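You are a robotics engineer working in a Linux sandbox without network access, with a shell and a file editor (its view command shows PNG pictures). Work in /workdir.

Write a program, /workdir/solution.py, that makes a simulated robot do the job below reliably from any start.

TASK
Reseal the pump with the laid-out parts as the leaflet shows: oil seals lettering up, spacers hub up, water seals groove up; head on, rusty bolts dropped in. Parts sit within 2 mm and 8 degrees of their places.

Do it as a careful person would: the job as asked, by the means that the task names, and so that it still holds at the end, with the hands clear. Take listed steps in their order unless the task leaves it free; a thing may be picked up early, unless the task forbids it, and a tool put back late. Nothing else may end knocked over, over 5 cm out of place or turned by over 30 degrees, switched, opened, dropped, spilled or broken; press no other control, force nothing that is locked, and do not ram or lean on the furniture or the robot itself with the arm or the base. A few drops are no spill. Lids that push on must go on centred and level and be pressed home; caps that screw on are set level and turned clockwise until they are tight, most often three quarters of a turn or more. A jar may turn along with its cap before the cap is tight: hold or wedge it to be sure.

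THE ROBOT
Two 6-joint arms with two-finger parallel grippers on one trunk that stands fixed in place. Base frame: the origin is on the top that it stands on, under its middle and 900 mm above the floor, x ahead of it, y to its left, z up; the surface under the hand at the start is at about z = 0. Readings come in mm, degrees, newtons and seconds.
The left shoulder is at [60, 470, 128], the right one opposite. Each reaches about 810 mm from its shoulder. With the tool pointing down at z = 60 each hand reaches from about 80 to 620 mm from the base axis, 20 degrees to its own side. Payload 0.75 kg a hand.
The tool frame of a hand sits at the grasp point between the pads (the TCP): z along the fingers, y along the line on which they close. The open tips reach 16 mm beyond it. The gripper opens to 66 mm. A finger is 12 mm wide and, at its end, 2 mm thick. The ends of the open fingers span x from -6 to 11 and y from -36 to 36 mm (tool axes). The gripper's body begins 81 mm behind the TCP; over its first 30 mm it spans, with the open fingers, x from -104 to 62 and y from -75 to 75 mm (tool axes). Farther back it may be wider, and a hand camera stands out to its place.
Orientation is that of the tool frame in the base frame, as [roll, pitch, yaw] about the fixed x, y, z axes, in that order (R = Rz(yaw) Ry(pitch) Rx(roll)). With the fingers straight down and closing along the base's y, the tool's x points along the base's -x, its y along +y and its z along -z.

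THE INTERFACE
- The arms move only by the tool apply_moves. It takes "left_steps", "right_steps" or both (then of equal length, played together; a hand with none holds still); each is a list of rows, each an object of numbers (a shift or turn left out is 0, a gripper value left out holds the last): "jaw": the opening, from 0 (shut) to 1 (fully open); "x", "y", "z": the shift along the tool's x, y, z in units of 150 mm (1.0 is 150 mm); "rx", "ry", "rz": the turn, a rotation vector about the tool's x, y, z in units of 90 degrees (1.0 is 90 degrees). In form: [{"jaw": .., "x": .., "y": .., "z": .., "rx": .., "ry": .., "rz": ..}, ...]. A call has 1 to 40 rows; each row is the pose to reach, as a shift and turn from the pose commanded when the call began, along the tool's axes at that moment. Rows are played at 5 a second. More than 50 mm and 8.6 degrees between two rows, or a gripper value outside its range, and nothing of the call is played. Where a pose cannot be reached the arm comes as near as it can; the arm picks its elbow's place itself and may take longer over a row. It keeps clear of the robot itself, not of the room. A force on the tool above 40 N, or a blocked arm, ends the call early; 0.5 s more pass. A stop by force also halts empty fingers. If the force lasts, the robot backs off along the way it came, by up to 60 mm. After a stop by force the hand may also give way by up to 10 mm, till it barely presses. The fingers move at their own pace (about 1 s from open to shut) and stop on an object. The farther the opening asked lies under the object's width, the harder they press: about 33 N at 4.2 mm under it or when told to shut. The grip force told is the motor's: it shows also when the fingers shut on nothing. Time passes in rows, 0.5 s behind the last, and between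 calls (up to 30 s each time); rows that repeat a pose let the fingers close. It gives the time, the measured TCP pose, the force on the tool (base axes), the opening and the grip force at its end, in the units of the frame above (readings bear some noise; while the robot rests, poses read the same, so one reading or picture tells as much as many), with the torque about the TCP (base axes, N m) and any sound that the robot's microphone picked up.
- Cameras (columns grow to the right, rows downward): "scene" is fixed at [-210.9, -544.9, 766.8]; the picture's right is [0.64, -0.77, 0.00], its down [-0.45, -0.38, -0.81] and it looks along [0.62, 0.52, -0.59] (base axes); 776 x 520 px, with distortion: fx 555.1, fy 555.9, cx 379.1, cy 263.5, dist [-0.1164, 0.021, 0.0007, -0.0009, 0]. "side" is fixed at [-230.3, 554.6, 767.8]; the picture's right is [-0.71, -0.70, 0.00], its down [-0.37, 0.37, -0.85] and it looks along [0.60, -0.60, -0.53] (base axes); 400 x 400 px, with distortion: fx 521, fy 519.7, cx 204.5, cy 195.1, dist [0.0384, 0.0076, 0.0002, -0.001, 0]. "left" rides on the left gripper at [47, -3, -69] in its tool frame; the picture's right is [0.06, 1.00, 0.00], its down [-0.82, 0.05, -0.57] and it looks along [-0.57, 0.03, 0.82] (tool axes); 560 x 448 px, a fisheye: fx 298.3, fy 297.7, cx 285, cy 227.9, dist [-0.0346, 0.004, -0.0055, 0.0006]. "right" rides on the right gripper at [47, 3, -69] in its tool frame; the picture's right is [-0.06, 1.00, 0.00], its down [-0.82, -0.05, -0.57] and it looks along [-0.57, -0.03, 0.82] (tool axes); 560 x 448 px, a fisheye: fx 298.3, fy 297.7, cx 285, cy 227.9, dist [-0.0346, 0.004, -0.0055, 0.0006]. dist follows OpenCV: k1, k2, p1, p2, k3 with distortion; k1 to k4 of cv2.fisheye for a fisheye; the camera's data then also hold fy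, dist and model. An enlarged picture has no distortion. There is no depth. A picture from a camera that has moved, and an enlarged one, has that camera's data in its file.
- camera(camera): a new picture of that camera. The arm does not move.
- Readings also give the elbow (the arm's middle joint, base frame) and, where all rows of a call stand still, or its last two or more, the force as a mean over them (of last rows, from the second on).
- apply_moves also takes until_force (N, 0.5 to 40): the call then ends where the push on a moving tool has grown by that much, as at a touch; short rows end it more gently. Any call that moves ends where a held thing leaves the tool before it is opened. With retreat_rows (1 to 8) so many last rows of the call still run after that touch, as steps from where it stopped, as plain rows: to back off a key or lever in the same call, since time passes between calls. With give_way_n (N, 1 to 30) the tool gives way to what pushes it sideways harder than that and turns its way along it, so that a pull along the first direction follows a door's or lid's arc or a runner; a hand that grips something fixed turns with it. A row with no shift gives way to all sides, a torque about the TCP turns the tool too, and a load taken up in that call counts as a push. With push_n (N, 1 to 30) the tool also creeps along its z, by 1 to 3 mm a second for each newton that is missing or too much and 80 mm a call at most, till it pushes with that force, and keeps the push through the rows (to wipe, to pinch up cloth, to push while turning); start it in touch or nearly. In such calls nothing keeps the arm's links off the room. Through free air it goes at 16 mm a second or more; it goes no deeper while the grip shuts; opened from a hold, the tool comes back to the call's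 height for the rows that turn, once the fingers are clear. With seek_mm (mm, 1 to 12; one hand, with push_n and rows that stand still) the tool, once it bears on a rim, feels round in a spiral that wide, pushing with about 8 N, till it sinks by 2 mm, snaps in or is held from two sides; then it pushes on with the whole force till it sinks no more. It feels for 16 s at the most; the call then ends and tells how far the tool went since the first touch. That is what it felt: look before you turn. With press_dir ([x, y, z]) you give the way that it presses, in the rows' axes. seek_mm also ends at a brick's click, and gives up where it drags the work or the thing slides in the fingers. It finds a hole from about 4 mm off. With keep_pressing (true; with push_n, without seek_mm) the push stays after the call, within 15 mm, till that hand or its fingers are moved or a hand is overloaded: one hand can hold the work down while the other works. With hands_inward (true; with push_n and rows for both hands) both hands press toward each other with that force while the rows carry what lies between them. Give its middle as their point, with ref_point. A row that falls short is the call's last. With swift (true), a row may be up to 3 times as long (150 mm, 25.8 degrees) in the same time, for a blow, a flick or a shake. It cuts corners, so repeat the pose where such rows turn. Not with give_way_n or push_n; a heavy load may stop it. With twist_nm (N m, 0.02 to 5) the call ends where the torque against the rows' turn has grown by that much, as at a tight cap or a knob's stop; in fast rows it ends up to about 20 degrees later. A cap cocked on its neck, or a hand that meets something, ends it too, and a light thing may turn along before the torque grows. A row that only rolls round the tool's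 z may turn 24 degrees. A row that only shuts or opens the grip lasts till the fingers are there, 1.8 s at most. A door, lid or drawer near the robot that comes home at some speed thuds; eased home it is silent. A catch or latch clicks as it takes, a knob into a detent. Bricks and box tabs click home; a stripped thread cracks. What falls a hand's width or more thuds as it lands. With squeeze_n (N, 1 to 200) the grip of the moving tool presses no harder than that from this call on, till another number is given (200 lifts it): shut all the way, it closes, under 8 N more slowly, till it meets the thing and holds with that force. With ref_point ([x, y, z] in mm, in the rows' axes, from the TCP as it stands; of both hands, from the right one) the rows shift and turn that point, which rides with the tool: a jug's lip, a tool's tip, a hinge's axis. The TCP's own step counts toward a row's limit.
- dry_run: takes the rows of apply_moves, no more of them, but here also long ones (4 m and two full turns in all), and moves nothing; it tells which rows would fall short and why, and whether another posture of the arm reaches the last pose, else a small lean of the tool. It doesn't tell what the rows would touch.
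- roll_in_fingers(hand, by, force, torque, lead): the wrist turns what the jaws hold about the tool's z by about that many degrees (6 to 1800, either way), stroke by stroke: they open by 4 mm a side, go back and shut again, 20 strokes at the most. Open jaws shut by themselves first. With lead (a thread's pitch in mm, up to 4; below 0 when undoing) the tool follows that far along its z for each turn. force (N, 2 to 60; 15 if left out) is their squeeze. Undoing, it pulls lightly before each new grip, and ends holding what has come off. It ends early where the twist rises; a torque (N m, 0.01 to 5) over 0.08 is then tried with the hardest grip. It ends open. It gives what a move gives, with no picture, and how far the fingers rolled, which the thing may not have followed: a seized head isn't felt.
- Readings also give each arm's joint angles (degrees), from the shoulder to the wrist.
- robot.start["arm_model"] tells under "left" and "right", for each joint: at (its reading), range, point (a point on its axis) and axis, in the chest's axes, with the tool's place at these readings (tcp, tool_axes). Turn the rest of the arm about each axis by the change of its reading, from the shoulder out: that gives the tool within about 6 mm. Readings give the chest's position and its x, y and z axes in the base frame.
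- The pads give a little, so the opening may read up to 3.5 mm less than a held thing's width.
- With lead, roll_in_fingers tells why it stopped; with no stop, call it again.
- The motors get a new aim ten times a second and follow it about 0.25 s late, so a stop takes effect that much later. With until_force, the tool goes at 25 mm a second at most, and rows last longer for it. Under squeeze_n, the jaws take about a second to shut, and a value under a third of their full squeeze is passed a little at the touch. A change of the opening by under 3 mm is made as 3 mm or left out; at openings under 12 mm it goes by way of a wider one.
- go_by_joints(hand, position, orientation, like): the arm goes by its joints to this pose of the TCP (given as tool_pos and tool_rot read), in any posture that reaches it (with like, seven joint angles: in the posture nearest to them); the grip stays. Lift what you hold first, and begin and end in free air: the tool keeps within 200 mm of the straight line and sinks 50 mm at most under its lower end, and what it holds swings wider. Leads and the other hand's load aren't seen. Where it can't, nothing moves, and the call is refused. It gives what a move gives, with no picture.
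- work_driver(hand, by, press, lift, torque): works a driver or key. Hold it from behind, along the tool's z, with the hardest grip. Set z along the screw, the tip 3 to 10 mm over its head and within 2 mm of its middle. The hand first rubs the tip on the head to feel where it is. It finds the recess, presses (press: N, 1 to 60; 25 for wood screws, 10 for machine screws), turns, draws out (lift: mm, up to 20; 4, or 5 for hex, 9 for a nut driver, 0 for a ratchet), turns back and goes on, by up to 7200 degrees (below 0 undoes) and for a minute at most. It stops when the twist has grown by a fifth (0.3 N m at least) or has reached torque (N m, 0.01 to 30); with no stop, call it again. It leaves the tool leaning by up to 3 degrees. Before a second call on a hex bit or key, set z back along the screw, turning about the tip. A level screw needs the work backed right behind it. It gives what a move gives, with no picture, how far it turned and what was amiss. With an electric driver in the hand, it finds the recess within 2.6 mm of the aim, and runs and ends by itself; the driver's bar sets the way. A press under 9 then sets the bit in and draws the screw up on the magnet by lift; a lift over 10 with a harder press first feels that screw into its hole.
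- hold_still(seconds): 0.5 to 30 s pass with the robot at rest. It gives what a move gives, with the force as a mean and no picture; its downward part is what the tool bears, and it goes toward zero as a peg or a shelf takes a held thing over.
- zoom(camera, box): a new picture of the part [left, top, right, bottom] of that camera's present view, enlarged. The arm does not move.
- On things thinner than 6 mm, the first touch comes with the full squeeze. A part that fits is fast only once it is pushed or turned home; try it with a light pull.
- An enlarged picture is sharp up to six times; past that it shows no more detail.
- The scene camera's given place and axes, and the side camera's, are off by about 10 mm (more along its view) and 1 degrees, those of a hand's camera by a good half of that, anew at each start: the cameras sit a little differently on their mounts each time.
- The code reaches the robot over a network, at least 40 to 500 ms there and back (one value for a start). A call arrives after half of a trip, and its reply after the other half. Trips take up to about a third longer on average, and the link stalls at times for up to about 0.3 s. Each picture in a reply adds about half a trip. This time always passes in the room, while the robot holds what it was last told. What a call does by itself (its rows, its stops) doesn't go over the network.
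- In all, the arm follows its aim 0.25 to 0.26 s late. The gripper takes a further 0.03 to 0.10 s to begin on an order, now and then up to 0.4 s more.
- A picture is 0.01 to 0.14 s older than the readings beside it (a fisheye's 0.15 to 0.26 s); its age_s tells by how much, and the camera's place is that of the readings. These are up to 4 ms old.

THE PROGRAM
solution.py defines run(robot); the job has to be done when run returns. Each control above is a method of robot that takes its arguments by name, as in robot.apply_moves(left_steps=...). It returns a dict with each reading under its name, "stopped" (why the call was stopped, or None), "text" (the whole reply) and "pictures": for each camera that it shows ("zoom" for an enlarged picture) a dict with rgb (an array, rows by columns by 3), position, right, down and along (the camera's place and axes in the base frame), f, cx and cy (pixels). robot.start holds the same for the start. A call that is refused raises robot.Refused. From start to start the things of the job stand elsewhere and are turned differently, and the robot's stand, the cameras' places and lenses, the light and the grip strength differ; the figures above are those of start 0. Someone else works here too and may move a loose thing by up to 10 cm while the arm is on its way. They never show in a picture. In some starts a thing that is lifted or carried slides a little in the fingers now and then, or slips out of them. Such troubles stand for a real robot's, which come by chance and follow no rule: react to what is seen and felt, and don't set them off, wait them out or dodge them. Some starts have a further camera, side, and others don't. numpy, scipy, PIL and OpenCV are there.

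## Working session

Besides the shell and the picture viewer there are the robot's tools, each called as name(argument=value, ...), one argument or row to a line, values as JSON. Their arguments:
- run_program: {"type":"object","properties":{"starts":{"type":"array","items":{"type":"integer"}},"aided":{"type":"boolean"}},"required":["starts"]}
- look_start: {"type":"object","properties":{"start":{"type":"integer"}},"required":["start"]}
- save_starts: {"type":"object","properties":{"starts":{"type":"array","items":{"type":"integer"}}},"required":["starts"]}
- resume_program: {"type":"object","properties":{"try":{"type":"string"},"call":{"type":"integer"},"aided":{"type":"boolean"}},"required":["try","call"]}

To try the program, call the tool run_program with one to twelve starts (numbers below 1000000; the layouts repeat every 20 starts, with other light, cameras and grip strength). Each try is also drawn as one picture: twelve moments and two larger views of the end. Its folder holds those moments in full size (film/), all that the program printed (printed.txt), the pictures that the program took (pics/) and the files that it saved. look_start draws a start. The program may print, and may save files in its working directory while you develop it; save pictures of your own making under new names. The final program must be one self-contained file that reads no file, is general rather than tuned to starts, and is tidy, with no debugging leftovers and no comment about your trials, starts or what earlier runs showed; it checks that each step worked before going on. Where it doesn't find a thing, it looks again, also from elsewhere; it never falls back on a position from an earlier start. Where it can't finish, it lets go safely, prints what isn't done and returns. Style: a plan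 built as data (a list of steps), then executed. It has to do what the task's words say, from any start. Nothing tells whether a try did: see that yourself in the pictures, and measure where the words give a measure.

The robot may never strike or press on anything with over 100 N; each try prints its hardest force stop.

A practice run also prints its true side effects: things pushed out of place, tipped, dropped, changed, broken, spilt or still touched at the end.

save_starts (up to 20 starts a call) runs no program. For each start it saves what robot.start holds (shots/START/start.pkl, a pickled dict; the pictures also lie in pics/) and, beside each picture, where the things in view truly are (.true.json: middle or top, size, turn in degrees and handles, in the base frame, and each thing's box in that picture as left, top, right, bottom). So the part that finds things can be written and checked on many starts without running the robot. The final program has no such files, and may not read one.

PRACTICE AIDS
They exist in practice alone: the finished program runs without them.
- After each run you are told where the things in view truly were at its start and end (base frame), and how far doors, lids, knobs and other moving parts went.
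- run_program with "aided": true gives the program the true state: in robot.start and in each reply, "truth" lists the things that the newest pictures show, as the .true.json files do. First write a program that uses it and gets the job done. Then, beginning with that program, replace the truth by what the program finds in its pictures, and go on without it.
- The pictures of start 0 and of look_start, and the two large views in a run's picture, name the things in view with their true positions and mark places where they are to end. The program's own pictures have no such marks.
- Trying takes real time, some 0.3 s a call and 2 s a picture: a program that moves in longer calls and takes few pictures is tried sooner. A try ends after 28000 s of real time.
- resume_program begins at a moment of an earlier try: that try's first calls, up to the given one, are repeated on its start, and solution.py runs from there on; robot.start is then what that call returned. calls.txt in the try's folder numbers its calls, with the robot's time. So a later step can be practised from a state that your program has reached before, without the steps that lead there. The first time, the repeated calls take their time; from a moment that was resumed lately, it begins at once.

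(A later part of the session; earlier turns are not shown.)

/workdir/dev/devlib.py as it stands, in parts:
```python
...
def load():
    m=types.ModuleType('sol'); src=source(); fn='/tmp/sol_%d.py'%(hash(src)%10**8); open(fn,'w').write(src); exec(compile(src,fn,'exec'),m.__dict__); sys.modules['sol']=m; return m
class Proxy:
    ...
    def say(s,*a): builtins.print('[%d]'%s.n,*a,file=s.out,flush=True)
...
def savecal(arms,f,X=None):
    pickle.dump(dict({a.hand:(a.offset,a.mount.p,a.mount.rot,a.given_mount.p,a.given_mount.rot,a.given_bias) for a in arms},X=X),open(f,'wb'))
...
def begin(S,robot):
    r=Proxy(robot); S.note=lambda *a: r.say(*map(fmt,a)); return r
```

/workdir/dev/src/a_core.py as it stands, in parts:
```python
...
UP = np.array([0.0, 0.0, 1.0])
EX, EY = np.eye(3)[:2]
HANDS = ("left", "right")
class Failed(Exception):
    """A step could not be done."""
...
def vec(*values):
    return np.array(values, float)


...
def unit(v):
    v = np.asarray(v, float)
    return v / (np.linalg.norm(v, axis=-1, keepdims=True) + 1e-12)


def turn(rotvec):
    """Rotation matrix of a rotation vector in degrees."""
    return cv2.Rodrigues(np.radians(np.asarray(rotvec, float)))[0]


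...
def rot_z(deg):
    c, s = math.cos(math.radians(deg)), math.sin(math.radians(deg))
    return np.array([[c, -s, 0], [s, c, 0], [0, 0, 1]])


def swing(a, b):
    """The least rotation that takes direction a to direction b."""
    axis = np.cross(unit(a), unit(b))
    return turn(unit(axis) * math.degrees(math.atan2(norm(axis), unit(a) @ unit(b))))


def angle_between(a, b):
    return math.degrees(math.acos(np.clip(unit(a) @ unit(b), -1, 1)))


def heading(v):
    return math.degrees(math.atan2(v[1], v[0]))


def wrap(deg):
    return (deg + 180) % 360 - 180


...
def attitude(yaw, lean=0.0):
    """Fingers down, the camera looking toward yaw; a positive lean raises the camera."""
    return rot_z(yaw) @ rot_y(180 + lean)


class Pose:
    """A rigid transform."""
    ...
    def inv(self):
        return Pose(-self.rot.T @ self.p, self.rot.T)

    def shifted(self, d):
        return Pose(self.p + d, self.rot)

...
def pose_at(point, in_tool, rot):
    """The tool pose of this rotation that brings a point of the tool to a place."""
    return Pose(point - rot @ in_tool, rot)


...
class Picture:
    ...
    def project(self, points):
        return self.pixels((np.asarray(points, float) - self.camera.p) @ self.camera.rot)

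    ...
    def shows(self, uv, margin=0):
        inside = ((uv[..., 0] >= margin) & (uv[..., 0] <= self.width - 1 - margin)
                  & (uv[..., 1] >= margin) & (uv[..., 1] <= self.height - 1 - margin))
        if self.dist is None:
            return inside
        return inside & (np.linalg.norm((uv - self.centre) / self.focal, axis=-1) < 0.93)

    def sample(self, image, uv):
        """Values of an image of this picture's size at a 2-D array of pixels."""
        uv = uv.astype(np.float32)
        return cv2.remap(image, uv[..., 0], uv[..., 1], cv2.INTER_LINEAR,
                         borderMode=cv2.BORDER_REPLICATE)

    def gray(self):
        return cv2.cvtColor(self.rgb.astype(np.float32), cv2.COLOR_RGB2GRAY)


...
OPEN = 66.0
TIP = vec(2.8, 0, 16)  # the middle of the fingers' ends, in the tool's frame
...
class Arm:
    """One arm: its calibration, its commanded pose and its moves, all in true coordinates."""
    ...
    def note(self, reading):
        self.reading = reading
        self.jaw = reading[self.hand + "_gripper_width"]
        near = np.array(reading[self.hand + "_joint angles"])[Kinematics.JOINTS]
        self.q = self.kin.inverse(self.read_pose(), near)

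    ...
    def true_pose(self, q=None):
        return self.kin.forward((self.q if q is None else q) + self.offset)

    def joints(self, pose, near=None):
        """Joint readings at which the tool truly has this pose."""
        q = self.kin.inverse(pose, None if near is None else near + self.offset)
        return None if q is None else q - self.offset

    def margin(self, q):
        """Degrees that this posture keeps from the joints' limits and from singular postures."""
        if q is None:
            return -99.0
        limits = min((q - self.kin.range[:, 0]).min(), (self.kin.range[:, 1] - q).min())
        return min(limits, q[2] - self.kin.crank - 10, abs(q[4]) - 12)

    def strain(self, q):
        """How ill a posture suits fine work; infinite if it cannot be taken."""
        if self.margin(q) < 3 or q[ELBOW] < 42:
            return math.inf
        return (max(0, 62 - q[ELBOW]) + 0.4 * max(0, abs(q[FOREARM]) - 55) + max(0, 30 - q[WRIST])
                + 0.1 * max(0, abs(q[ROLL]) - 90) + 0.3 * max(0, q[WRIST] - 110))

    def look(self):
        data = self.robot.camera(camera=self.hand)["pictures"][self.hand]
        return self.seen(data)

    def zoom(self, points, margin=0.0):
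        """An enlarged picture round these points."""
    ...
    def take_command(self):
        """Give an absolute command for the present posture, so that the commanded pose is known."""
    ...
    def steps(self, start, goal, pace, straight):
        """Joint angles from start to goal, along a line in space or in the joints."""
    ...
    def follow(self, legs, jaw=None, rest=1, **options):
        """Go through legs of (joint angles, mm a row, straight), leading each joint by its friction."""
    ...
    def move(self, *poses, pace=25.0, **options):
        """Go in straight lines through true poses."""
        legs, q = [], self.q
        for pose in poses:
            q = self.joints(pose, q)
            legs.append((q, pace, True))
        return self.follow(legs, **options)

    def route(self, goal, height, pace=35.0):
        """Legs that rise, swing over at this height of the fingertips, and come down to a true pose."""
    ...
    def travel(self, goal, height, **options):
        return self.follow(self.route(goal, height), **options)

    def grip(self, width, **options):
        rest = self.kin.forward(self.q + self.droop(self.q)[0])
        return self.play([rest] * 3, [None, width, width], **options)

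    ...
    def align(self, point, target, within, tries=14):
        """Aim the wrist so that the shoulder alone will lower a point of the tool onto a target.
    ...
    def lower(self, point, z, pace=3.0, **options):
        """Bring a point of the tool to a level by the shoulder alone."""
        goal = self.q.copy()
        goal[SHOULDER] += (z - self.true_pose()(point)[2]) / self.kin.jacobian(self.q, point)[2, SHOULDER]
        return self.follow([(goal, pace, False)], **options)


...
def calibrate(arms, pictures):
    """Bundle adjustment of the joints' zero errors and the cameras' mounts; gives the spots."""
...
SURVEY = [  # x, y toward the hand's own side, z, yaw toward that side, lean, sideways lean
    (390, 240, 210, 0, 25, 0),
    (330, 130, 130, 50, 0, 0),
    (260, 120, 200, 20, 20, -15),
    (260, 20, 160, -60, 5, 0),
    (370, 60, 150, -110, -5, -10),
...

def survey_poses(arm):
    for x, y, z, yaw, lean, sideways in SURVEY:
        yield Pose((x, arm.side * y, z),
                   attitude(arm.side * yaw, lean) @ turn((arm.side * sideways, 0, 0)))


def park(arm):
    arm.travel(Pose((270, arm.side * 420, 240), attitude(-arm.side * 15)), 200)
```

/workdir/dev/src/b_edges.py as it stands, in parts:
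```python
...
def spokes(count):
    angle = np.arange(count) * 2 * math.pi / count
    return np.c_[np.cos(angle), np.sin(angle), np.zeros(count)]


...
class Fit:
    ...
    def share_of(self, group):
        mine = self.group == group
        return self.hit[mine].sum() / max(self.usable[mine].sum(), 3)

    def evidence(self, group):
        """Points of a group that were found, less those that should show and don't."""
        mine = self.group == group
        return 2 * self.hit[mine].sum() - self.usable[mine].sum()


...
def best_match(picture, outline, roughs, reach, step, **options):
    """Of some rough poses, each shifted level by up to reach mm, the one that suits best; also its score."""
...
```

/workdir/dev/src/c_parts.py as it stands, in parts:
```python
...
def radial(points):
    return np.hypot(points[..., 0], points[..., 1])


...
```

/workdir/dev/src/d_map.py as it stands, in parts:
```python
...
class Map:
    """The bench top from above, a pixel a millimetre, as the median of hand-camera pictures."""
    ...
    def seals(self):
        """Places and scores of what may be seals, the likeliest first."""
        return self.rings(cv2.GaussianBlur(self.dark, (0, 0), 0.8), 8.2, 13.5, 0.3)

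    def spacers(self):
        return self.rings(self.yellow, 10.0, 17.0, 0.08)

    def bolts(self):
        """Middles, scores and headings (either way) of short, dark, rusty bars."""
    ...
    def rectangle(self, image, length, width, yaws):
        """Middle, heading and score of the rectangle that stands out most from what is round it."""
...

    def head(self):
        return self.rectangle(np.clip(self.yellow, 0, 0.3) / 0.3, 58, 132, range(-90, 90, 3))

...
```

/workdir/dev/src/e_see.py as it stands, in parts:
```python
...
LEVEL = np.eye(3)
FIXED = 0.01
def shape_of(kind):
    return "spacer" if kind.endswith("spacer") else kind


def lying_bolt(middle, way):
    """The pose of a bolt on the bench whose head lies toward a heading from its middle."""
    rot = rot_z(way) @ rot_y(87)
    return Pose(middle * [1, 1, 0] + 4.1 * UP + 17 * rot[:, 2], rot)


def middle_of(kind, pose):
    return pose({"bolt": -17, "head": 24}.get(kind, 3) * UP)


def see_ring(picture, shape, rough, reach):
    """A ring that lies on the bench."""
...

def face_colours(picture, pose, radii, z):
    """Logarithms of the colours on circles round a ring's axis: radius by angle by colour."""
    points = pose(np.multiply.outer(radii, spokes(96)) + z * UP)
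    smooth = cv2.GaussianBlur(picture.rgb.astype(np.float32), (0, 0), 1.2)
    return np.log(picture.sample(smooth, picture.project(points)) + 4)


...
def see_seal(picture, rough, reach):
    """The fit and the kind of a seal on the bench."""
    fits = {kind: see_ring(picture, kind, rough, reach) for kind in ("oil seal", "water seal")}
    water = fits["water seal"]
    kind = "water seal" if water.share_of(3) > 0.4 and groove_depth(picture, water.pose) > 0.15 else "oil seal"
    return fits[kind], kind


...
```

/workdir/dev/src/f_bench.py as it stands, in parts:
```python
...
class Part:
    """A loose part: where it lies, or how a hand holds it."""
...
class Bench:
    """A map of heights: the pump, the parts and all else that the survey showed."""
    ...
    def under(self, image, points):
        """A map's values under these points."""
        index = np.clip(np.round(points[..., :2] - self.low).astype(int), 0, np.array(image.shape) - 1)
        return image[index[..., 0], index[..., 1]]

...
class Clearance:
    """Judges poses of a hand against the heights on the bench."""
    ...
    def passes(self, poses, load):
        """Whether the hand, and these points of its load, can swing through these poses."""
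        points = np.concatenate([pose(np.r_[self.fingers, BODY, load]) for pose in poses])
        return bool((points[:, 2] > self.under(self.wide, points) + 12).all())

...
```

```bash
cd /workdir && python - <<'E'
import re
p='dev/src/e_see.py'; s=open(p).read()
s=s[:s.index('def face_colours')]+'''def face_shades(picture, pose, radii, z):
    """Logarithms of the brightness on circles round a ring's axis: radius by angle."""
    points = pose(np.multiply.outer(radii, spokes(216)) + z * UP)
    return np.log(picture.sample(cv2.GaussianBlur(picture.gray(), (0, 0), 1.1), picture.project(points)) + 3)


def groove_depth(picture, pose):
    """How much darker the middle of a seal's face is than its inner lip."""
    lip, middle = (face_shades(picture, pose, radii, 4.9).mean(0) for radii in ((6.6, 6.9), (8.2, 8.5, 8.8)))
    return float(np.median(lip - middle))


def lettering(picture, pose):
    """How strongly the eight lettered panels of an oil seal show on a ring's face."""
    shade = face_shades(picture, pose, np.linspace(7.7, 8.9, 5), 4.5).mean(0)
    ripple = np.clip(shade - ndimage.median_filter(shade, 31, mode="wrap"), -0.5, 0.5)
    return float(abs(np.fft.rfft(ripple)[8])) * 2 / len(ripple)


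def see_seal(picture, rough, reach):
    """The fit and the kind of a dark ring on the bench; a plain washer has no kind."""
    water = see_ring(picture, "water seal", rough, reach)
    if water.share_of(3) > 0.7 and groove_depth(picture, water.pose) > 0.3:
        return water, "water seal"
    oil = see_ring(picture, "oil seal", rough, reach)
    return oil, "oil seal" if lettering(picture, oil.pose) > 0.1 else None


def brassiness(pictures, place):
    """How yellow a spacer is beside the bench top, over the views that are free of glare."""
    radii, values = np.arange(7, 23, 0.7), []
    for picture in pictures:
        uv = picture.project(place + 3 * UP + np.multiply.outer(radii, spokes(48)))
        if (25 < angle_between(picture.camera.p - place, UP) < 70 and picture.shows(uv).all()
                and picture.sample(picture.arm.open_view, uv).all()):
            rgb = picture.sample(picture.rgb.astype(np.float32), uv)
            yellow = np.log((rgb[..., 1] + 4) / (rgb[..., 2] + 4))
            yellow = (yellow - np.median(yellow[radii > 17]))[radii < 13.5]
            brass = (yellow > 0.2) & (rgb[radii < 13.5].max(2) < 250)
            if brass.mean() > 0.4:
                values.append(np.median(yellow[brass]))
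    return float(np.mean(values)) if values else math.nan


def see_bolt(picture, rough, reach):
    way, middle = heading(rough.rot[:, 2]), middle_of("bolt", rough)
    roughs = [lying_bolt(middle, way + back + d) for back in (0, 180) for d in range(-9, 10, 3)]
    start, _ = best_match(picture, bolt_outline, roughs, reach, 4)
    return Fit([picture], bolt_outline, start, (2, 2, 1.2, 1.5, 1.5, 5))


def see_head(picture, rough, reach, turns=range(-6, 7, 2)):
    """The head on the bench; its fifth boss tells which way round it lies."""
    start, _ = best_match(picture, head_outline, [Pose(rough.p, rot_z(d) @ rough.rot) for d in turns], reach, 2, yellow=1)
    fits = [Fit([picture], head_outline, Pose(start.p, rot_z(back) @ start.rot), (3, 3, 2, 0.3, 0.3, 3),
                reaches=(8, 6, 4, 3), yellow=1, least=0.04) for back in (0, 180)]
    return max(fits, key=lambda fit: fit.evidence(4))


def see_pump(pictures, rough, reach):
    roughs = [Pose(rough.p, rot_z(d) @ rough.rot) for d in range(-4, 5, 2)]
    start, _ = best_match(pictures[-1], pump_outline, roughs, reach, 2)
    return Fit(pictures, pump_outline, start, (3, 3, 3, 0.2, 0.2, 2), reaches=(10, 8, 6, 4, 3), least=0.03)


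def see_held_ring(picture, shape, hold):
    """A ring between the fingers: it can slide along them and swivel about the line on which they close."""
    return Fit([picture], partial(ring_outline, shape), picture.tool @ hold, (1.5, 0.6, 1.2, 1.5, 6, FIXED),
               picture.tool.rot, (24, 18, 14, 10, 8, 5, 3), float(shape == "spacer"))


def see_plunger(picture, top, length):
    outline = partial(plunger_outline, length=length)
    start, _ = best_match(picture, outline, [Pose(top, LEVEL)], 2.5, 2)
    return Fit([picture], outline, start, (1, 1, 1, FIXED, FIXED, FIXED), reaches=(10, 6, 4, 3), least=0.03)


def see_threaded_ring(picture, shape, top, seat):
    """A ring somewhere on a plunger, between its top and the level of the ring's seat."""
    outline, yellow = partial(ring_outline, shape, feet=False, plunger=top), float(shape == "spacer")
    roughs = [Pose(np.r_[top[:2], z], LEVEL) for z in np.arange(seat - 1, top[2] + 1, 0.5)]
    start, _ = best_match(picture, outline, roughs, 0.5, 2, yellow=yellow)
    return Fit([picture], outline, start, (0.4, 0.4, 2, 4, 4, FIXED), reaches=(12, 8, 5, 3), yellow=yellow)
'''
s=s.replace('''    return pose({"bolt": -17, "head": 24}.get(kind, 3) * UP)''','''    return pose({"bolt": -17, "head": 24}.get(kind, 3) * UP)''')
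s=s.replace('''    return Pose(middle * [1, 1, 0] + 4.1 * UP + 17 * rot[:, 2], rot)''','''    return Pose(middle + 17 * rot[:, 2], rot)''')
open(p,'w').write(s)
E
cat > dev/src/g_stock.py <<'E'
# ---------------------------------------------------------------- taking stock

NO_LOAD = np.zeros((0, 3))
SPACERS = ("scuffed spacer", "clean spacer", "clean spacer")


class Lost(Failed):
    """A part is not where it was thought to be."""


def cheapest(options):
    """Of tuples that begin with a cost, the one with the least finite cost, or None."""
    best = min(options, key=lambda option: option[0], default=(math.inf,))
    return best if best[0] < math.inf else None


class Workcell:
    """The two arms and what they know of the bench."""

    def __init__(self, robot):
        self.left, self.right = self.arms = [Arm(robot, hand) for hand in HANDS]
        self.parts, self.bench, self.pump, self.active = [], None, None, None
        self.level, self.surveys = 0.0, 0

    # -- moving about

    def use(self, arm):
        """Get the other arm out of the way."""
        if self.active not in (None, arm):
            park(self.active)
        self.active = arm

    def go(self, arm, goal, jaw=None, load=NO_LOAD, pace=35.0):
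        """Travel to a true pose, as low as the things on the way allow."""
        self.use(arm)
        clearance = Clearance(self.bench, max(arm.jaw, jaw or 0))
        for _ in range(3):
            for height in range(30, 250, 20):
                legs = arm.route(goal, height, pace)
                swing_over = arm.steps(legs[0][0], legs[1][0], 12, False)
                if clearance.passes([arm.true_pose(q) for q in swing_over], load):
                    break
            stopped = arm.follow(legs, jaw)
            if not stopped:
                return
            if "left the tool" in stopped:
                raise Lost("it slipped out of the fingers")
        raise Failed("the %s arm was stopped on its way" % arm.hand)

    def view(self, point, distance, arms=None, yaws=range(-180, 180, 15), slant=18.0):
        """Bring a hand camera to look at a point from about this slant; gives the arm."""
        clearance, options = Clearance(self.bench, OPEN), []
        for arm in arms or self.arms:
            for yaw in yaws:
                for lean in range(-40, 21, 10):
                    for aim in (TIP, TIP + 22 * EX):
                        sight = unit(aim - arm.mount.p)
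                        pose = pose_at(point, arm.mount.p + distance * sight, attitude(yaw, lean))
                        cost = arm.strain(arm.joints(pose)) + 0.6 * abs(angle_between(pose.rot @ sight, -UP) - slant)
                        if (cost < math.inf and clearance.passes([pose], NO_LOAD)
                                and clearance.shows(pose(arm.mount.p), point)):
                            far = np.abs(arm.joints(pose) - arm.q).max()
                            options.append((cost + 0.03 * far + 8 * (arm is not self.active), arm, pose))
        best = cheapest(options)
        if best is None:
            if distance > 260:
                raise Failed("no hand can get a view of %s" % np.round(point))
            return self.view(point, distance + 30, arms, yaws, slant)
        self.go(best[1], best[2], OPEN)
        return best[1]

    # -- the survey

    def survey(self):
        """Pictures of the whole bench; the first ones calibrate the arms, later ones come from elsewhere."""
        pictures = []
        if self.bench is None:
            for arm in self.arms:
                arm.take_command()
            self.active = self.left
        for arm in reversed(self.arms):
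            self.use(arm)
            for pose in survey_poses(arm, self.surveys):
                if self.bench is None:
                    arm.travel(pose, 150)
                else:
                    while not Clearance(self.bench, OPEN).passes([pose], NO_LOAD):
                        pose = pose.shifted(20 * UP)
                    if arm.margin(arm.joints(pose)) < 3:
                        continue
                    self.go(arm, pose, OPEN)
                pictures.append(arm.look())
        self.surveys += 1
        if self.bench is None:
            calibrate(self.arms, pictures)
        return pictures

    def take_stock(self):
        """Survey the bench and make out the parts that are new or have moved."""
        pictures = self.survey()
        chart = Map(pictures, self.level + 3)
        measured = self.pump is not None
        if not measured:
            middle, yaw, score = chart.pump()
            if score < 0.4:
                raise Lost("the pump was not found")
        pump = self.pump if measured else Pose(middle + PUMP_HEIGHT * UP, rot_z(yaw))
        before = [part for part in self.parts if not part.fitted]
        self.parts = [part for part in self.parts if part.fitted]
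        for seen in self.candidates(chart, pump):
            same = [part for part in before if part.kind.endswith(seen.kind) and radial(part.middle - seen.middle) < 7]
            self.parts.append(same[0] if same else seen)
        self.name_spacers(pictures)
        self.bench = Bench(chart, pump, self.parts)
        if not measured:
            self.measure_pump()
        self.name_seals()
        self.bench = Bench(chart, self.pump, self.parts)
        note("stock", [(p.kind, p.middle) for p in self.parts])

    def candidates(self, chart, pump):
        """What the map shows of loose parts, clear of the pump and the head."""
        def loose(spot):
            x, y, _ = pump.inv()(spot)
            return (abs(x) > 66 or not -97 < y < 140) and not any((np.abs(head.pose.inv()(spot))[:2] < (32, 68)).all()
                                                                  for head in heads)

        heads, table = [], self.level * UP
        middle, yaw, score = chart.head(pump.p)
        if score > 0.45 and not self.count("head", fitted=True):
            heads.append(Part("head", Pose(middle + table, rot_z(yaw))))
        parts = list(heads)
        for kind, found, count in (("seal", chart.seals(), 9), ("spacer", chart.spacers(), 3), ("bolt", chart.bolts(), 5)):
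            found = [spot for spot in found if loose(spot[0])]
            for spot in [spot for spot in found if spot[1] > 0.45 * found[0][1]][:count - self.count(kind, fitted=True)]:
                place = spot[0] + table
                parts.append(Part(kind, lying_bolt(place + 4.1 * UP, spot[2]) if kind == "bolt" else Pose(place, LEVEL)))
        return parts

    def count(self, kind, fitted=None):
        return sum(part.kind.endswith(kind) and fitted in (None, part.fitted) for part in self.parts)

    def name_spacers(self, pictures):
        """Of the spacers without a name, the dullest is the scuffed one if that is missing."""
        names = list(SPACERS)
        for part in self.parts:
            if part.kind in names:
                names.remove(part.kind)
        nameless = [(brassiness(pictures, part.pose.p), part) for part in self.parts if part.kind == "spacer"]
        note("spacers", [(b, p.pose.p) for b, p in nameless])
        if len(set(names)) == 1 or (len(nameless) == len(names) and not any(math.isnan(b) for b, _ in nameless)):
            for name, (_, part) in zip(names, sorted(nameless, key=lambda pair: pair[0])):
                part.kind = name

    def name_seals(self):
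        """Look at the dark rings from close by, the likeliest first, till six seals are known."""
        while self.count("oil seal") < 3 or self.count("water seal") < 3:
            nameless = [part for part in self.parts if part.kind == "seal"]
            if not nameless:
                break
            part = max(nameless[:max(1, 6 - self.count(" seal"))], key=lambda part: part.pose.p[1])
            fit, kind = see_seal(self.view(part.middle, 125).zoom(part.middle, 22), part.pose, 6)
            note("inspect", kind, part.pose.p, fit.pose.p, angle_between(fit.pose.rot[:, 2], UP), fit.share)
            part.kind, part.pose = kind or "seal", fit.pose
            if kind is None:
                self.parts.remove(part)
        self.parts[:] = [part for part in self.parts if part.kind != "seal"]
        levels = [part.pose.p[2] for part in self.parts if part.kind.endswith("seal") and not part.fitted]
        if len(levels) > 3:
            self.level = float(np.median(levels))

    def measure_pump(self):
        pictures, pump = [], self.bench.pump
        for yaw, slant, reach in ((-90, 17, 24), (-45, 27, 5)):
            self.view(pump.p, 175, [self.left], [heading(pump.rot[:, 0]) + yaw], slant)
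            pictures.append(self.left.zoom(pump(np.r_[HOLES, PLUNGERS]), reach + 5))
            fit = see_pump(pictures, pump, reach)
            pump = fit.pose
            note("pump", pump.p, heading(pump.rot[:, 0]), fit.share, [fit.share_of(k) for k in range(6)])
        if fit.share < 0.45:
            raise Lost("the pump's holes and plungers were not made out")
        self.pump = self.bench.pump = pump
        self.plungers = pump(PLUNGERS)
E
python - <<'E'
p='/workdir/dev/src/a_core.py'; s=open(p).read()
s=s.replace('''def survey_poses(arm):
    for x, y, z, yaw, lean, sideways in SURVEY:
        yield Pose((x, arm.side * y, z),
                   attitude(arm.side * yaw, lean) @ turn((arm.side * sideways, 0, 0)))''','''def survey_poses(arm, round_number):
    dx, dy, dz, dyaw = ((0, 0, 0, 0), (-30, 40, 10, 15), (-15, 70, 25, -20))[round_number % 3]
    for x, y, z, yaw, lean, sideways in SURVEY:
        yield Pose((x + dx, arm.side * (y + dy), z + dz),
                   attitude(arm.side * (yaw + dyaw), lean) @ turn((arm.side * sideways, 0, 0)))''')
open(p,'w').write(s)
p='/workdir/dev/src/d_map.py'; s=open(p).read()
s=s.replace('''    def head(self):
        return self.rectangle(np.clip(self.yellow, 0, 0.3) / 0.3, 58, 132, range(-90, 90, 3))''','''    def head(self):
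        return self.rectangle(np.clip(self.yellow, 0, 0.3) / 0.3, 58, 132, range(-90, 90, 3))''')
open(p,'w').write(s)
p='/workdir/dev/src/g_stock.py'; s=open(p).read()
s=s.replace('chart.head(pump.p)','chart.head()')
open(p,'w').write(s)
E
cat > dev/src/h_handle.py <<'E'
# ---------------------------------------------------------------- picking up and putting down

# For each shape: the width at which it is held, the fingertips' level on it, and the squeeze.
# A water seal is too soft for a squeeze: the fingers are set to its width.
GRIPS = {"oil seal": (20.0, 0.0, 12), "spacer": (18.5, 4.2, 15), "water seal": (20.4, 0.0, None), "bolt": (10.0, 0.0, 25)}
FITTING_LEANS = {"ring": range(-20, 11, 5), "bolt": (-45, -40, -35)}
CARRYING_LEANS = range(-40, 11, 5)


def grasp_pose(part, yaw, lean):
    """The tool's pose for taking a part, with the lower corner of the fingertips at their level."""
    rot, sine = attitude(yaw, lean), math.sin(math.radians(lean))
    if part.kind == "bolt":
        return pose_at(part.pose.p, TIP + (-3 * sine, 0, -5 + 3.3 * abs(sine)), rot)
    shift = 4.8 * np.clip(-sine / 0.57, -1, 1)
    level = GRIPS[shape_of(part.kind)][1] + (6 - abs(shift)) * abs(sine)
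    return pose_at(part.pose.p + level * UP, TIP + shift * EX, rot)


def load_points(part):
    """The lowest points of a held part, in the tool's frame."""
    return part.hold(np.outer((0, -BOLT_LENGTH), UP) if part.kind == "bolt" else 13 * spokes(4))


class Handler(Workcell):
    """Takes rings and bolts from the bench and moves them on it."""

    def best_grasp(self, part, arms, leans, clearance=None):
        """Cost, arm, yaw and lean of the best way to take a part; None if there is none."""
        clearance = clearance or Clearance(self.bench, GRIPS[shape_of(part.kind)][0] + 9, part)
        yaws = range(-180, 180, 10)
        if part.kind == "bolt":
            yaws = [heading(-part.pose.rot[:, 2]) + back for back in (0, 180)[:1 + (leans is CARRYING_LEANS)]]
        options = []
        for arm in arms:
            for yaw in yaws:
                for lean in leans:
                    pose = grasp_pose(part, yaw, lean)
                    cost = arm.strain(arm.joints(pose)) + 0.15 * abs(lean) * (part.kind != "bolt")
                    if cost < math.inf:
                        options.append((cost + clearance.cost(pose), arm, yaw, lean))
        return cheapest(options)

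    def relocate(self, part, picture):
        """Find a part on the bench anew in a close picture."""
        shape = shape_of(part.kind)
        fit = see_bolt(picture, part.pose, 6) if shape == "bolt" else see_ring(picture, shape, part.pose, 6)
        note("relocate", part.kind, fit.pose.p, fit.pose.p - part.pose.p, angle_between(fit.pose.rot[:, 2], UP), fit.share)
        if fit.share < 0.45:
            raise Lost("the %s is not where it lay" % part.kind)
        part.pose = fit.pose

    def pick(self, part, arm, yaw, lean):
        width, level, squeeze = GRIPS[shape_of(part.kind)]
        goal = grasp_pose(part, yaw, lean)
        back = goal.rot @ unit(arm.mount.p - TIP)
        self.go(arm, goal.shifted(min(22 / back[2], 36) * back), width + 16)
        self.relocate(part, arm.zoom(part.middle, 30 if part.kind == "bolt" else 21))
        if part.kind == "bolt":
            yaw += wrap(2 * (heading(part.pose.rot[:, 2]) - yaw)) / 2
        goal = grasp_pose(part, yaw, lean)
        arm.follow([(arm.above(goal, 11), 12, True)], width + 9)
        arm.align(TIP, goal(TIP), 1.0, 6)
        arm.lower(TIP, goal(TIP)[2] - 1.2 * (level == 0))
        note("down", arm.true_pose()(TIP) - goal(TIP), yaw, lean)
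        if squeeze:
            arm.grip(0, squeeze_n=squeeze)
        else:
            for _ in range(4):
                arm.grip(width, squeeze_n=200)
                if abs(arm.jaw - width) < 0.35:
                    break
                arm.grip(width + 4)
        part.hold = arm.true_pose().inv() @ part.pose
        part.hold.p[1] = 0
        arm.move(arm.true_pose().shifted(20 * UP), pace=10)
        self.check_hold(part, arm, arm.zoom(arm.true_pose()(part.hold.p), 19))

    def check_hold(self, part, arm, picture):
        """Measure how a part sits in the fingers."""
        shape = shape_of(part.kind)
        fit = see_held_bolt(picture, part.hold) if shape == "bolt" else see_held_ring(picture, shape, part.hold)
        hold = picture.tool.inv() @ fit.pose
        note("hold", part.kind, hold.p, hold.p - part.hold.p, angle_between(hold.rot[:, 2], part.hold.rot[:, 2]), fit.share, "jaw", arm.jaw)
        if arm.jaw < GRIPS[shape][0] - 4 or fit.share < 0.3:
            raise Lost("the %s is not in the fingers" % part.kind)
        part.hold = hold

    def free_spot(self, part, arm):
        """The pose on the bench to which an arm can bring the part it holds and where the left hand takes it well."""
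        room, clearance = self.bench.room(), Clearance(self.bench, GRIPS[shape_of(part.kind)][0] + 9)
        lean = math.degrees(math.asin(np.clip(part.hold.rot[0, 2], -1, 1)))
        spots = [vec(x, y, self.level) for x in range(140, 500, 12) for y in range(-60, 440, 12)]
        spots = [spot for spot in spots if self.bench.under(room, spot) > 20]
        options = []
        for spot in spots:
            reach = radial(spot - self.left.kin.shoulder)
            cost = 0.2 * max(0, abs(reach - 400) - 80) + 1.0 * max(0, 38 - self.bench.under(room, spot))
            yaw = heading(spot - arm.kin.shoulder)
            rot = swing(attitude(yaw, lean) @ part.hold.rot[:, 2], UP) @ attitude(yaw, lean)
            pose = pose_at(spot, part.hold.p, rot)
            cost += 0.5 * arm.strain(arm.joints(pose)) + 0.01 * radial(spot - arm.true_pose().p)
            if cost < math.inf:
                options.append((cost + clearance.cost(pose), pose))
        best = cheapest(options)
        if best is None:
            raise Failed("there is no free spot for the %s" % part.kind)
        return best[1]

    def put_down(self, part, arm):
        goal = self.free_spot(part, arm)
        self.go(arm, goal.shifted(12 * UP), load=load_points(part))
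        arm.lower(TIP, goal(TIP)[2] - 1.5)
        part.pose, part.hold = Pose((arm.true_pose() @ part.hold).p, (goal @ part.hold).rot), None
        note("put down", part.pose.p, (goal(TIP) - arm.true_pose()(TIP)))
        arm.grip(arm.jaw + 10, squeeze_n=200)
        arm.move(arm.true_pose().shifted(20 * UP), pace=8)

    def fetch(self, part):
        """Get a part into the left hand, held as it has to be for fitting."""
        leans = FITTING_LEANS["bolt" if part.kind == "bolt" else "ring"]
        for moves in range(4):
            direct = self.best_grasp(part, [self.left], leans)
            carry = self.best_grasp(part, self.arms, CARRYING_LEANS)
            note("fetch", part.kind, part.pose.p, direct and (direct[0],) + direct[2:], carry and (carry[0], carry[1].hand) + carry[2:])
            if direct and (carry is None or direct[0] < carry[0] + 15 + 10 * moves):
                return self.pick(part, *direct[1:])
            if carry is None:
                break
            self.pick(part, *carry[1:])
            self.put_down(part, carry[1])
        raise Failed("no hand can take the %s" % part.kind)
E
cat > dev/src/i_rings.py <<'E'
# ---------------------------------------------------------------- fitting the rings

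SEATS = {"oil seal": 0.0, "spacer": 4.6, "water seal": 12.7}  # above the pump's top
THICKNESS = {"oil seal": 4.6, "spacer": 8.1, "water seal": 5.3}
HOOK = [(2, 2.2, 1), (-1.2, -0.3, 1), (-1.2, -1.8, 0.5), (-0.8, -4, 0.1), (0, -7, 0)]  # ahead, up, share of the tilt


class RingFitter(Handler):
    """Threads rings on the plungers."""

    def thread(self, part, index):
        """Hook the bore of a tilted ring over the plunger, level it, and let go."""
        arm, shape, ahead = self.left, shape_of(part.kind), -self.pump.rot[:, 1]
        radius = TUBES[shape][0, 0, 1, 0]
        depth = self.plungers[index, 2] - self.pump.p[2] - SEATS[shape]
        tilt = float(np.clip(4.0 * depth, 6, 22))

        def ring_at(forward, up, share):
            rot = attitude(heading(ahead), math.degrees(math.asin(part.hold.rot[0, 2])))
            rot = turn(np.cross(UP, ahead) * tilt * share) @ swing(rot @ part.hold.rot[:, 2], UP) @ rot
            return pose_at(self.plungers[index] + forward * ahead + up * UP, part.hold.p, rot)

        self.go(arm, ring_at(radius + 5, 16, 0.5), load=load_points(part))
        picture = arm.zoom([self.plungers[index], arm.true_pose()(part.hold.p)], 15)
        self.check_hold(part, arm, picture)
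        fit = see_plunger(picture, self.plungers[index], min(depth, 10))
        note("plunger", index, fit.pose.p - self.plungers[index], fit.share, fit.deviation[:3])
        if fit.share > 0.3:
            self.plungers[index] = fit.pose.p
        scale = tilt / 22
        path = [ring_at(forward * scale, max(up * (scale if up < 0 else 1), -depth - 0.5), share) for forward, up, share in HOOK]
        arm.move(ring_at(2 * scale, 12, 1), ring_at(2 * scale, 8, 1), pace=6)
        arm.align(part.hold.p, path[0](part.hold.p), 0.6, 6)
        arm.move(*path[:OPT.get("hook", {}).get(shape, 5)], pace=1.5)
        note("hooked", arm.true_pose()(part.hold.p) - self.plungers[index])
        arm.zoom(self.plungers[index], 17)
        arm.grip(arm.jaw + 6, squeeze_n=200)
        part.hold = None
        arm.move(arm.true_pose().shifted(10 * UP), pace=5)

    def height_on_plunger(self, shape, index):
        """How far a ring stands above its seat."""
        arm, top = self.left, self.plungers[index]
        seat = self.pump.p[2] + SEATS[shape]
        rot = attitude(heading(-self.pump.rot[:, 1]), -12)
        middle = np.r_[top[:2], (seat + top[2]) / 2]
        arm.move(pose_at(middle, TIP + 36 * unit(TIP - arm.mount.p), rot), jaw=40, pace=12)
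        picture = arm.zoom(middle, 22)
        fit = see_threaded_ring(picture, shape, top, seat)
        plunger = see_plunger(picture, top, 0)
        note("on plunger", shape, index, fit.pose.p - np.r_[top[:2], seat], angle_between(fit.pose.rot[:, 2], UP), fit.share, "top", plunger.pose.p - top, plunger.share)
        return fit.pose.p[2] - seat

    def press(self, shape, index, force):
        """Push a ring down with a fingertip on each side of the plunger."""
        arm, top = self.left, self.plungers[index]
        rot = attitude(heading(-self.pump.rot[:, 1]))
        face = np.r_[top[:2], self.pump.p[2] + SEATS[shape] + THICKNESS[shape]]
        above = top + (THICKNESS[shape] + 4) * UP
        arm.move(pose_at(above + 6 * UP, TIP, rot), pose_at(above + 3 * UP, TIP, rot), jaw=15, pace=10)
        arm.align(TIP, above, 0.6, 6)
        arm.move(pose_at(face - UP, TIP, rot), pace=2)
        note("pressed", 0, arm.true_pose()(TIP) - face, arm.jaw, arm.reading["left_ft_force"])
        for push in range(5, force + 1, 5):
            if arm.true_pose()(TIP)[2] < face[2] + 0.3 and push > 5:
                break
            arm.load = -push
            arm.move(pose_at(face - UP, TIP, rot), pace=2, rest=3)
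            note("pressed", push, arm.true_pose()(TIP) - face, arm.reading["left_ft_force"])
        arm.load = 0
        arm.move(pose_at(above, TIP, rot), pace=4)

    def fit_ring(self, part, index):
        shape = shape_of(part.kind)
        self.fetch(part)
        self.thread(part, index)
        part.pose, part.fitted = Pose(np.r_[self.plungers[index, :2], self.pump.p[2] + SEATS[shape]], LEVEL), True
        for _ in range(2):
            if self.height_on_plunger(shape, index) < 0.9:
                return
            self.press(shape, index, 20)
        self.height_on_plunger(shape, index)
E
cat > dev/src/z_plan.py <<'E'
# ---------------------------------------------------------------- the plan

class Mechanic(RingFitter):
    pass


PLAN = ([(Mechanic.fit_ring, "oil seal", index) for index in range(3)]
        + [(Mechanic.fit_ring, kind, index) for index, kind in enumerate(SPACERS)]
        + [(Mechanic.fit_ring, "water seal", index) for index in range(3)])
E
cat >> dev/devlib.py <<'E'
def checkpoint(w,r,tag):
    for a in w.arms: a.robot=None
    pickle.dump(w,open('ck_%s.pkl'%tag,'wb'))
    for a in w.arms: a.robot=r
    r.say('CHECKPOINT',tag)
def restore(S,r,run,tag):
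    w=pickle.load(open(f'/workdir/runs/{run}/ck_{tag}.pkl','rb'))
    for a in w.arms: a.robot=r
    savecal(w.arms,'cal.pkl')
    return w
def which():
    import re
    return int(re.search(r'start(\d+)',os.getcwd())[1])
E
cat > solution.py <<'E'
import sys; sys.path.insert(0,'/workdir/dev')
from devlib import *
S=load(); S.OPT={}
def run(robot):
    r=begin(S,robot); w=S.Mechanic(r)
    try: w.take_stock()
    finally: savecal(w.arms,'cal.pkl')
    checkpoint(w,r,0)
    for i,(act,kind,idx) in enumerate(S.PLAN):
        part=min([p for p in w.parts if p.kind==kind and not p.fitted],key=lambda p:S.radial(p.middle-w.pump.p))
        S.note('=====',kind,idx); act(w,part,idx); checkpoint(w,r,i+1)
E
python -c "
import sys; sys.path.insert(0,'dev')
from devlib import *
load()"; python -m pyflakes --version
```

```text
python3.13: No module named pyflakes
```

run_program(
  starts=[0,12],
)

```text
start 0: the program crashed; ended at 598 s after 282 calls; force stops 0; side effects: none; picture: runs/022_start0/film.png
truly, at the start (base frame, mm): oil seal middle [211.0, -197.0, 2.0], turned 63.0 degrees; oil seal middle [441.0, 84.0, 2.0], turned 178.0 degrees; oil seal middle [355.0, 98.0, 2.0], turned 126.0 degrees; clean brass spacer middle [289.0, 27.0, 4.0], turned -12.0 degrees; clean brass spacer middle [439.0, 29.0, 4.0], turned 81.0 degrees; scuffed brass spacer middle [371.0, -260.0, 4.0], turned -100.0 degrees; water seal middle [343.0, -88.0, 4.0], turned -48.0 degrees; water seal middle [491.0, 51.0, 3.0], turned 167.0 degrees; water seal middle [265.0, -181.0, 3.0], turned -9.0 degrees; brass pump head middle [550.0, -29.0, 24.0], turned -9.0 degrees; rusty bolt middle [423.0, -32.0, 4.0], turned -19.0 degrees; rusty bolt middle [350.0, 10.0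, 4.0], turned 0.0 degrees; rusty bolt middle [278.0, -18.0, 4.0], turned -179.0 degrees; rusty bolt middle [223.0, 19.0, 4.0], turned -124.0 degrees; rusty bolt middle [215.0, -69.0, 4.0], turned -72.0 degrees; right pump plunger middle [390.0, 180.0, 84.0], slid to -3.5 (shut -4.0, open 4.0)
truly, at the end (base frame, mm): oil seal middle [390.0, 240.0, 84.0], turned -115.0 degrees; oil seal middle [390.0, 210.0, 84.0], turned 86.0 degrees; oil seal middle [390.0, 180.0, 84.0], turned 137.0 degrees; clean brass spacer middle [390.0, 240.0, 91.0], turned 48.0 degrees; clean brass spacer middle [391.0, 210.0, 91.0], turned 69.0 degrees; scuffed brass spacer middle [390.0, 180.0, 91.0], turned 99.0 degrees; water seal middle [390.0, 212.0, 99.0], turned 62.0 degrees; water seal middle [390.0, 180.0, 97.0], turned 139.0 degrees; water seal middle [264.0, -183.0, 3.0], turned -8.0 degrees; brass pump head middle [550.0, -29.0, 24.0], turned -9.0 degrees; rusty bolt middle [423.0, -32.0, 4.0], turned -19.0 degrees; rusty bolt middle [350.0, 10.0, 4.0], turned 0.0 degrees; rusty bolt middle [278.0, -18.0, 4.0], turned -179.0 degrees; rusty bolt middle [223.0, 19.0, 4.0], turned -124.0 degrees; rusty bolt middle [215.0, -69.0, 4.0], turned -72.0 degrees; large o-ring middle [269.0, -86.0, 1.0], turned 20.0 degrees
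truly, parts that move: right pump plunger slides from -4 (shut) to 4 (open) mm: -3.5 at the start, -4.2 to -3.5 on the way, -4.2 at the end; torn carton flap turns from 0 (shut) to 120 (open) degrees: -0 at the start, -0 to -0 on the way, -0 at the end; left pump plunger slides from -4 (shut) to 4 (open) mm: -0 at the start, -1.2 to -0 on the way, -1.2 at the end; middle pump plunger slides from -4 (shut) to 4 (open) mm: 3.5 at the start, -4.2 to 3.5 on the way, -4.2 at the end
Traceback (most recent call last):
  File "solution.py", line 11, in run
    S.note('=====',kind,idx); act(w,part,idx); checkpoint(w,r,i+1)
                              ~~~^^^^^^^^^^^^
  File "/tmp/sol_16891135.py", line 1692, in fit_ring
    self.fetch(part)
    ~~~~~~~~~~^^^^^^
  File "/tmp/sol_16891135.py", line 1613, in fetch
    self.pick(part, *carry[1:])
    ~~~~~~~~~^^^^^^^^^^^^^^^^^^
  File "/tmp/sol_16891135.py", line 1560, in pick
    self.check_hold(part, arm, arm.zoom(arm.true_pose()(part.hold.p), 19))
    ~~~~~~~~~~~~~~~^^^^^^^^^^^^^^^^^^^^^^^^^^^^^^^^^^^^^^^^^^^^^^^^^^^^^^^
  File "/tmp/sol_16891135.py", line 1569, in check_hold
    raise Lost("the %s is not in the fingers" % part.kind)
sol.Lost: the water seal is not in the fingers

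start 12: the program crashed; ended at 132 s after 48 calls; force stops 0; side effects: none; picture: runs/022_start12/film.png
truly, at the start (base frame, mm): oil seal middle [346.0, -165.0, 2.0], turned 93.0 degrees; oil seal middle [265.0, -184.0, 2.0], turned 132.0 degrees; oil seal middle [429.0, 63.0, 2.0], turned -132.0 degrees; clean brass spacer middle [481.0, -129.0, 4.0], turned -175.0 degrees; clean brass spacer middle [397.0, 175.0, 4.0], turned 135.0 degrees; scuffed brass spacer middle [304.0, -112.0, 4.0], turned 102.0 degrees; water seal middle [271.0, 85.0, 3.0], turned -84.0 degrees; water seal middle [278.0, 189.0, 3.0], turned -153.0 degrees; water seal middle [221.0, -11.0, 3.0], turned 85.0 degrees; brass pump head middle [518.0, 149.0, 24.0], turned 105.0 degrees; rusty bolt middle [478.0, 23.0, 4.0], turned -4.0 degrees; rusty bolt middle [354.0, 130.0, 4.0], turned -1.0 degrees; rusty bolt middle [299.0, 123.0, 4.0], turned -179.0 degrees; rusty bolt middle [219.0, 116.0, 4.0], turned -68.0 degrees; rusty bolt middle [215.0, 57.0, 4.0], turned -68.0 degrees; right pump plunger middle [390.0, 280.0, 84.0], slid to -3.5 (shut -4.0, open 4.0)
truly, at the end (base frame, mm): oil seal middle [346.0, -165.0, 2.0], turned 93.0 degrees; oil seal middle [265.0, -184.0, 2.0], turned 132.0 degrees; oil seal middle [429.0, 63.0, 2.0], turned -132.0 degrees; clean brass spacer middle [481.0, -129.0, 4.0], turned -175.0 degrees; clean brass spacer middle [397.0, 175.0, 4.0], turned 135.0 degrees; scuffed brass spacer middle [304.0, -112.0, 4.0], turned 102.0 degrees; water seal middle [271.0, 85.0, 3.0], turned -84.0 degrees; water seal middle [278.0, 189.0, 3.0], turned -153.0 degrees; water seal middle [221.0, -11.0, 3.0], turned 85.0 degrees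; brass pump head middle [518.0, 149.0, 24.0], turned 105.0 degrees; rusty bolt middle [478.0, 23.0, 4.0], turned -4.0 degrees; rusty bolt middle [354.0, 130.0, 4.0], turned -1.0 degrees; rusty bolt middle [299.0, 123.0, 4.0], turned -179.0 degrees; rusty bolt middle [219.0, 116.0, 4.0], turned -68.0 degrees; rusty bolt middle [215.0, 57.0, 4.0], turned -68.0 degrees; tiny o-ring middle [214.0, -361.0, 5.0], turned -95.0 degrees
truly, parts that move: right pump plunger slides from -4 (shut) to 4 (open) mm: -3.5 at the start, -3.5 to -3.5 on the way, -3.5 at the end; left pump plunger slides from -4 (shut) to 4 (open) mm: -0 at the start, -0 to -0 on the way, -0 at the end; torn carton flap turns from 0 (shut) to 120 (open) degrees: -0 at the start, -0 to -0 on the way, -0 at the end
Traceback (most recent call last):
  File "solution.py", line 6, in run
    try: w.take_stock()
         ~~~~~~~~~~~~^^
  File "/tmp/sol_14668440.py", line 1414, in take_stock
    self.measure_pump()
    ~~~~~~~~~~~~~~~~~^^
  File "/tmp/sol_14668440.py", line 1479, in measure_pump
    raise Lost("the pump's holes and plungers were not made out")
sol.Lost: the pump's holes and plungers were not made out
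```

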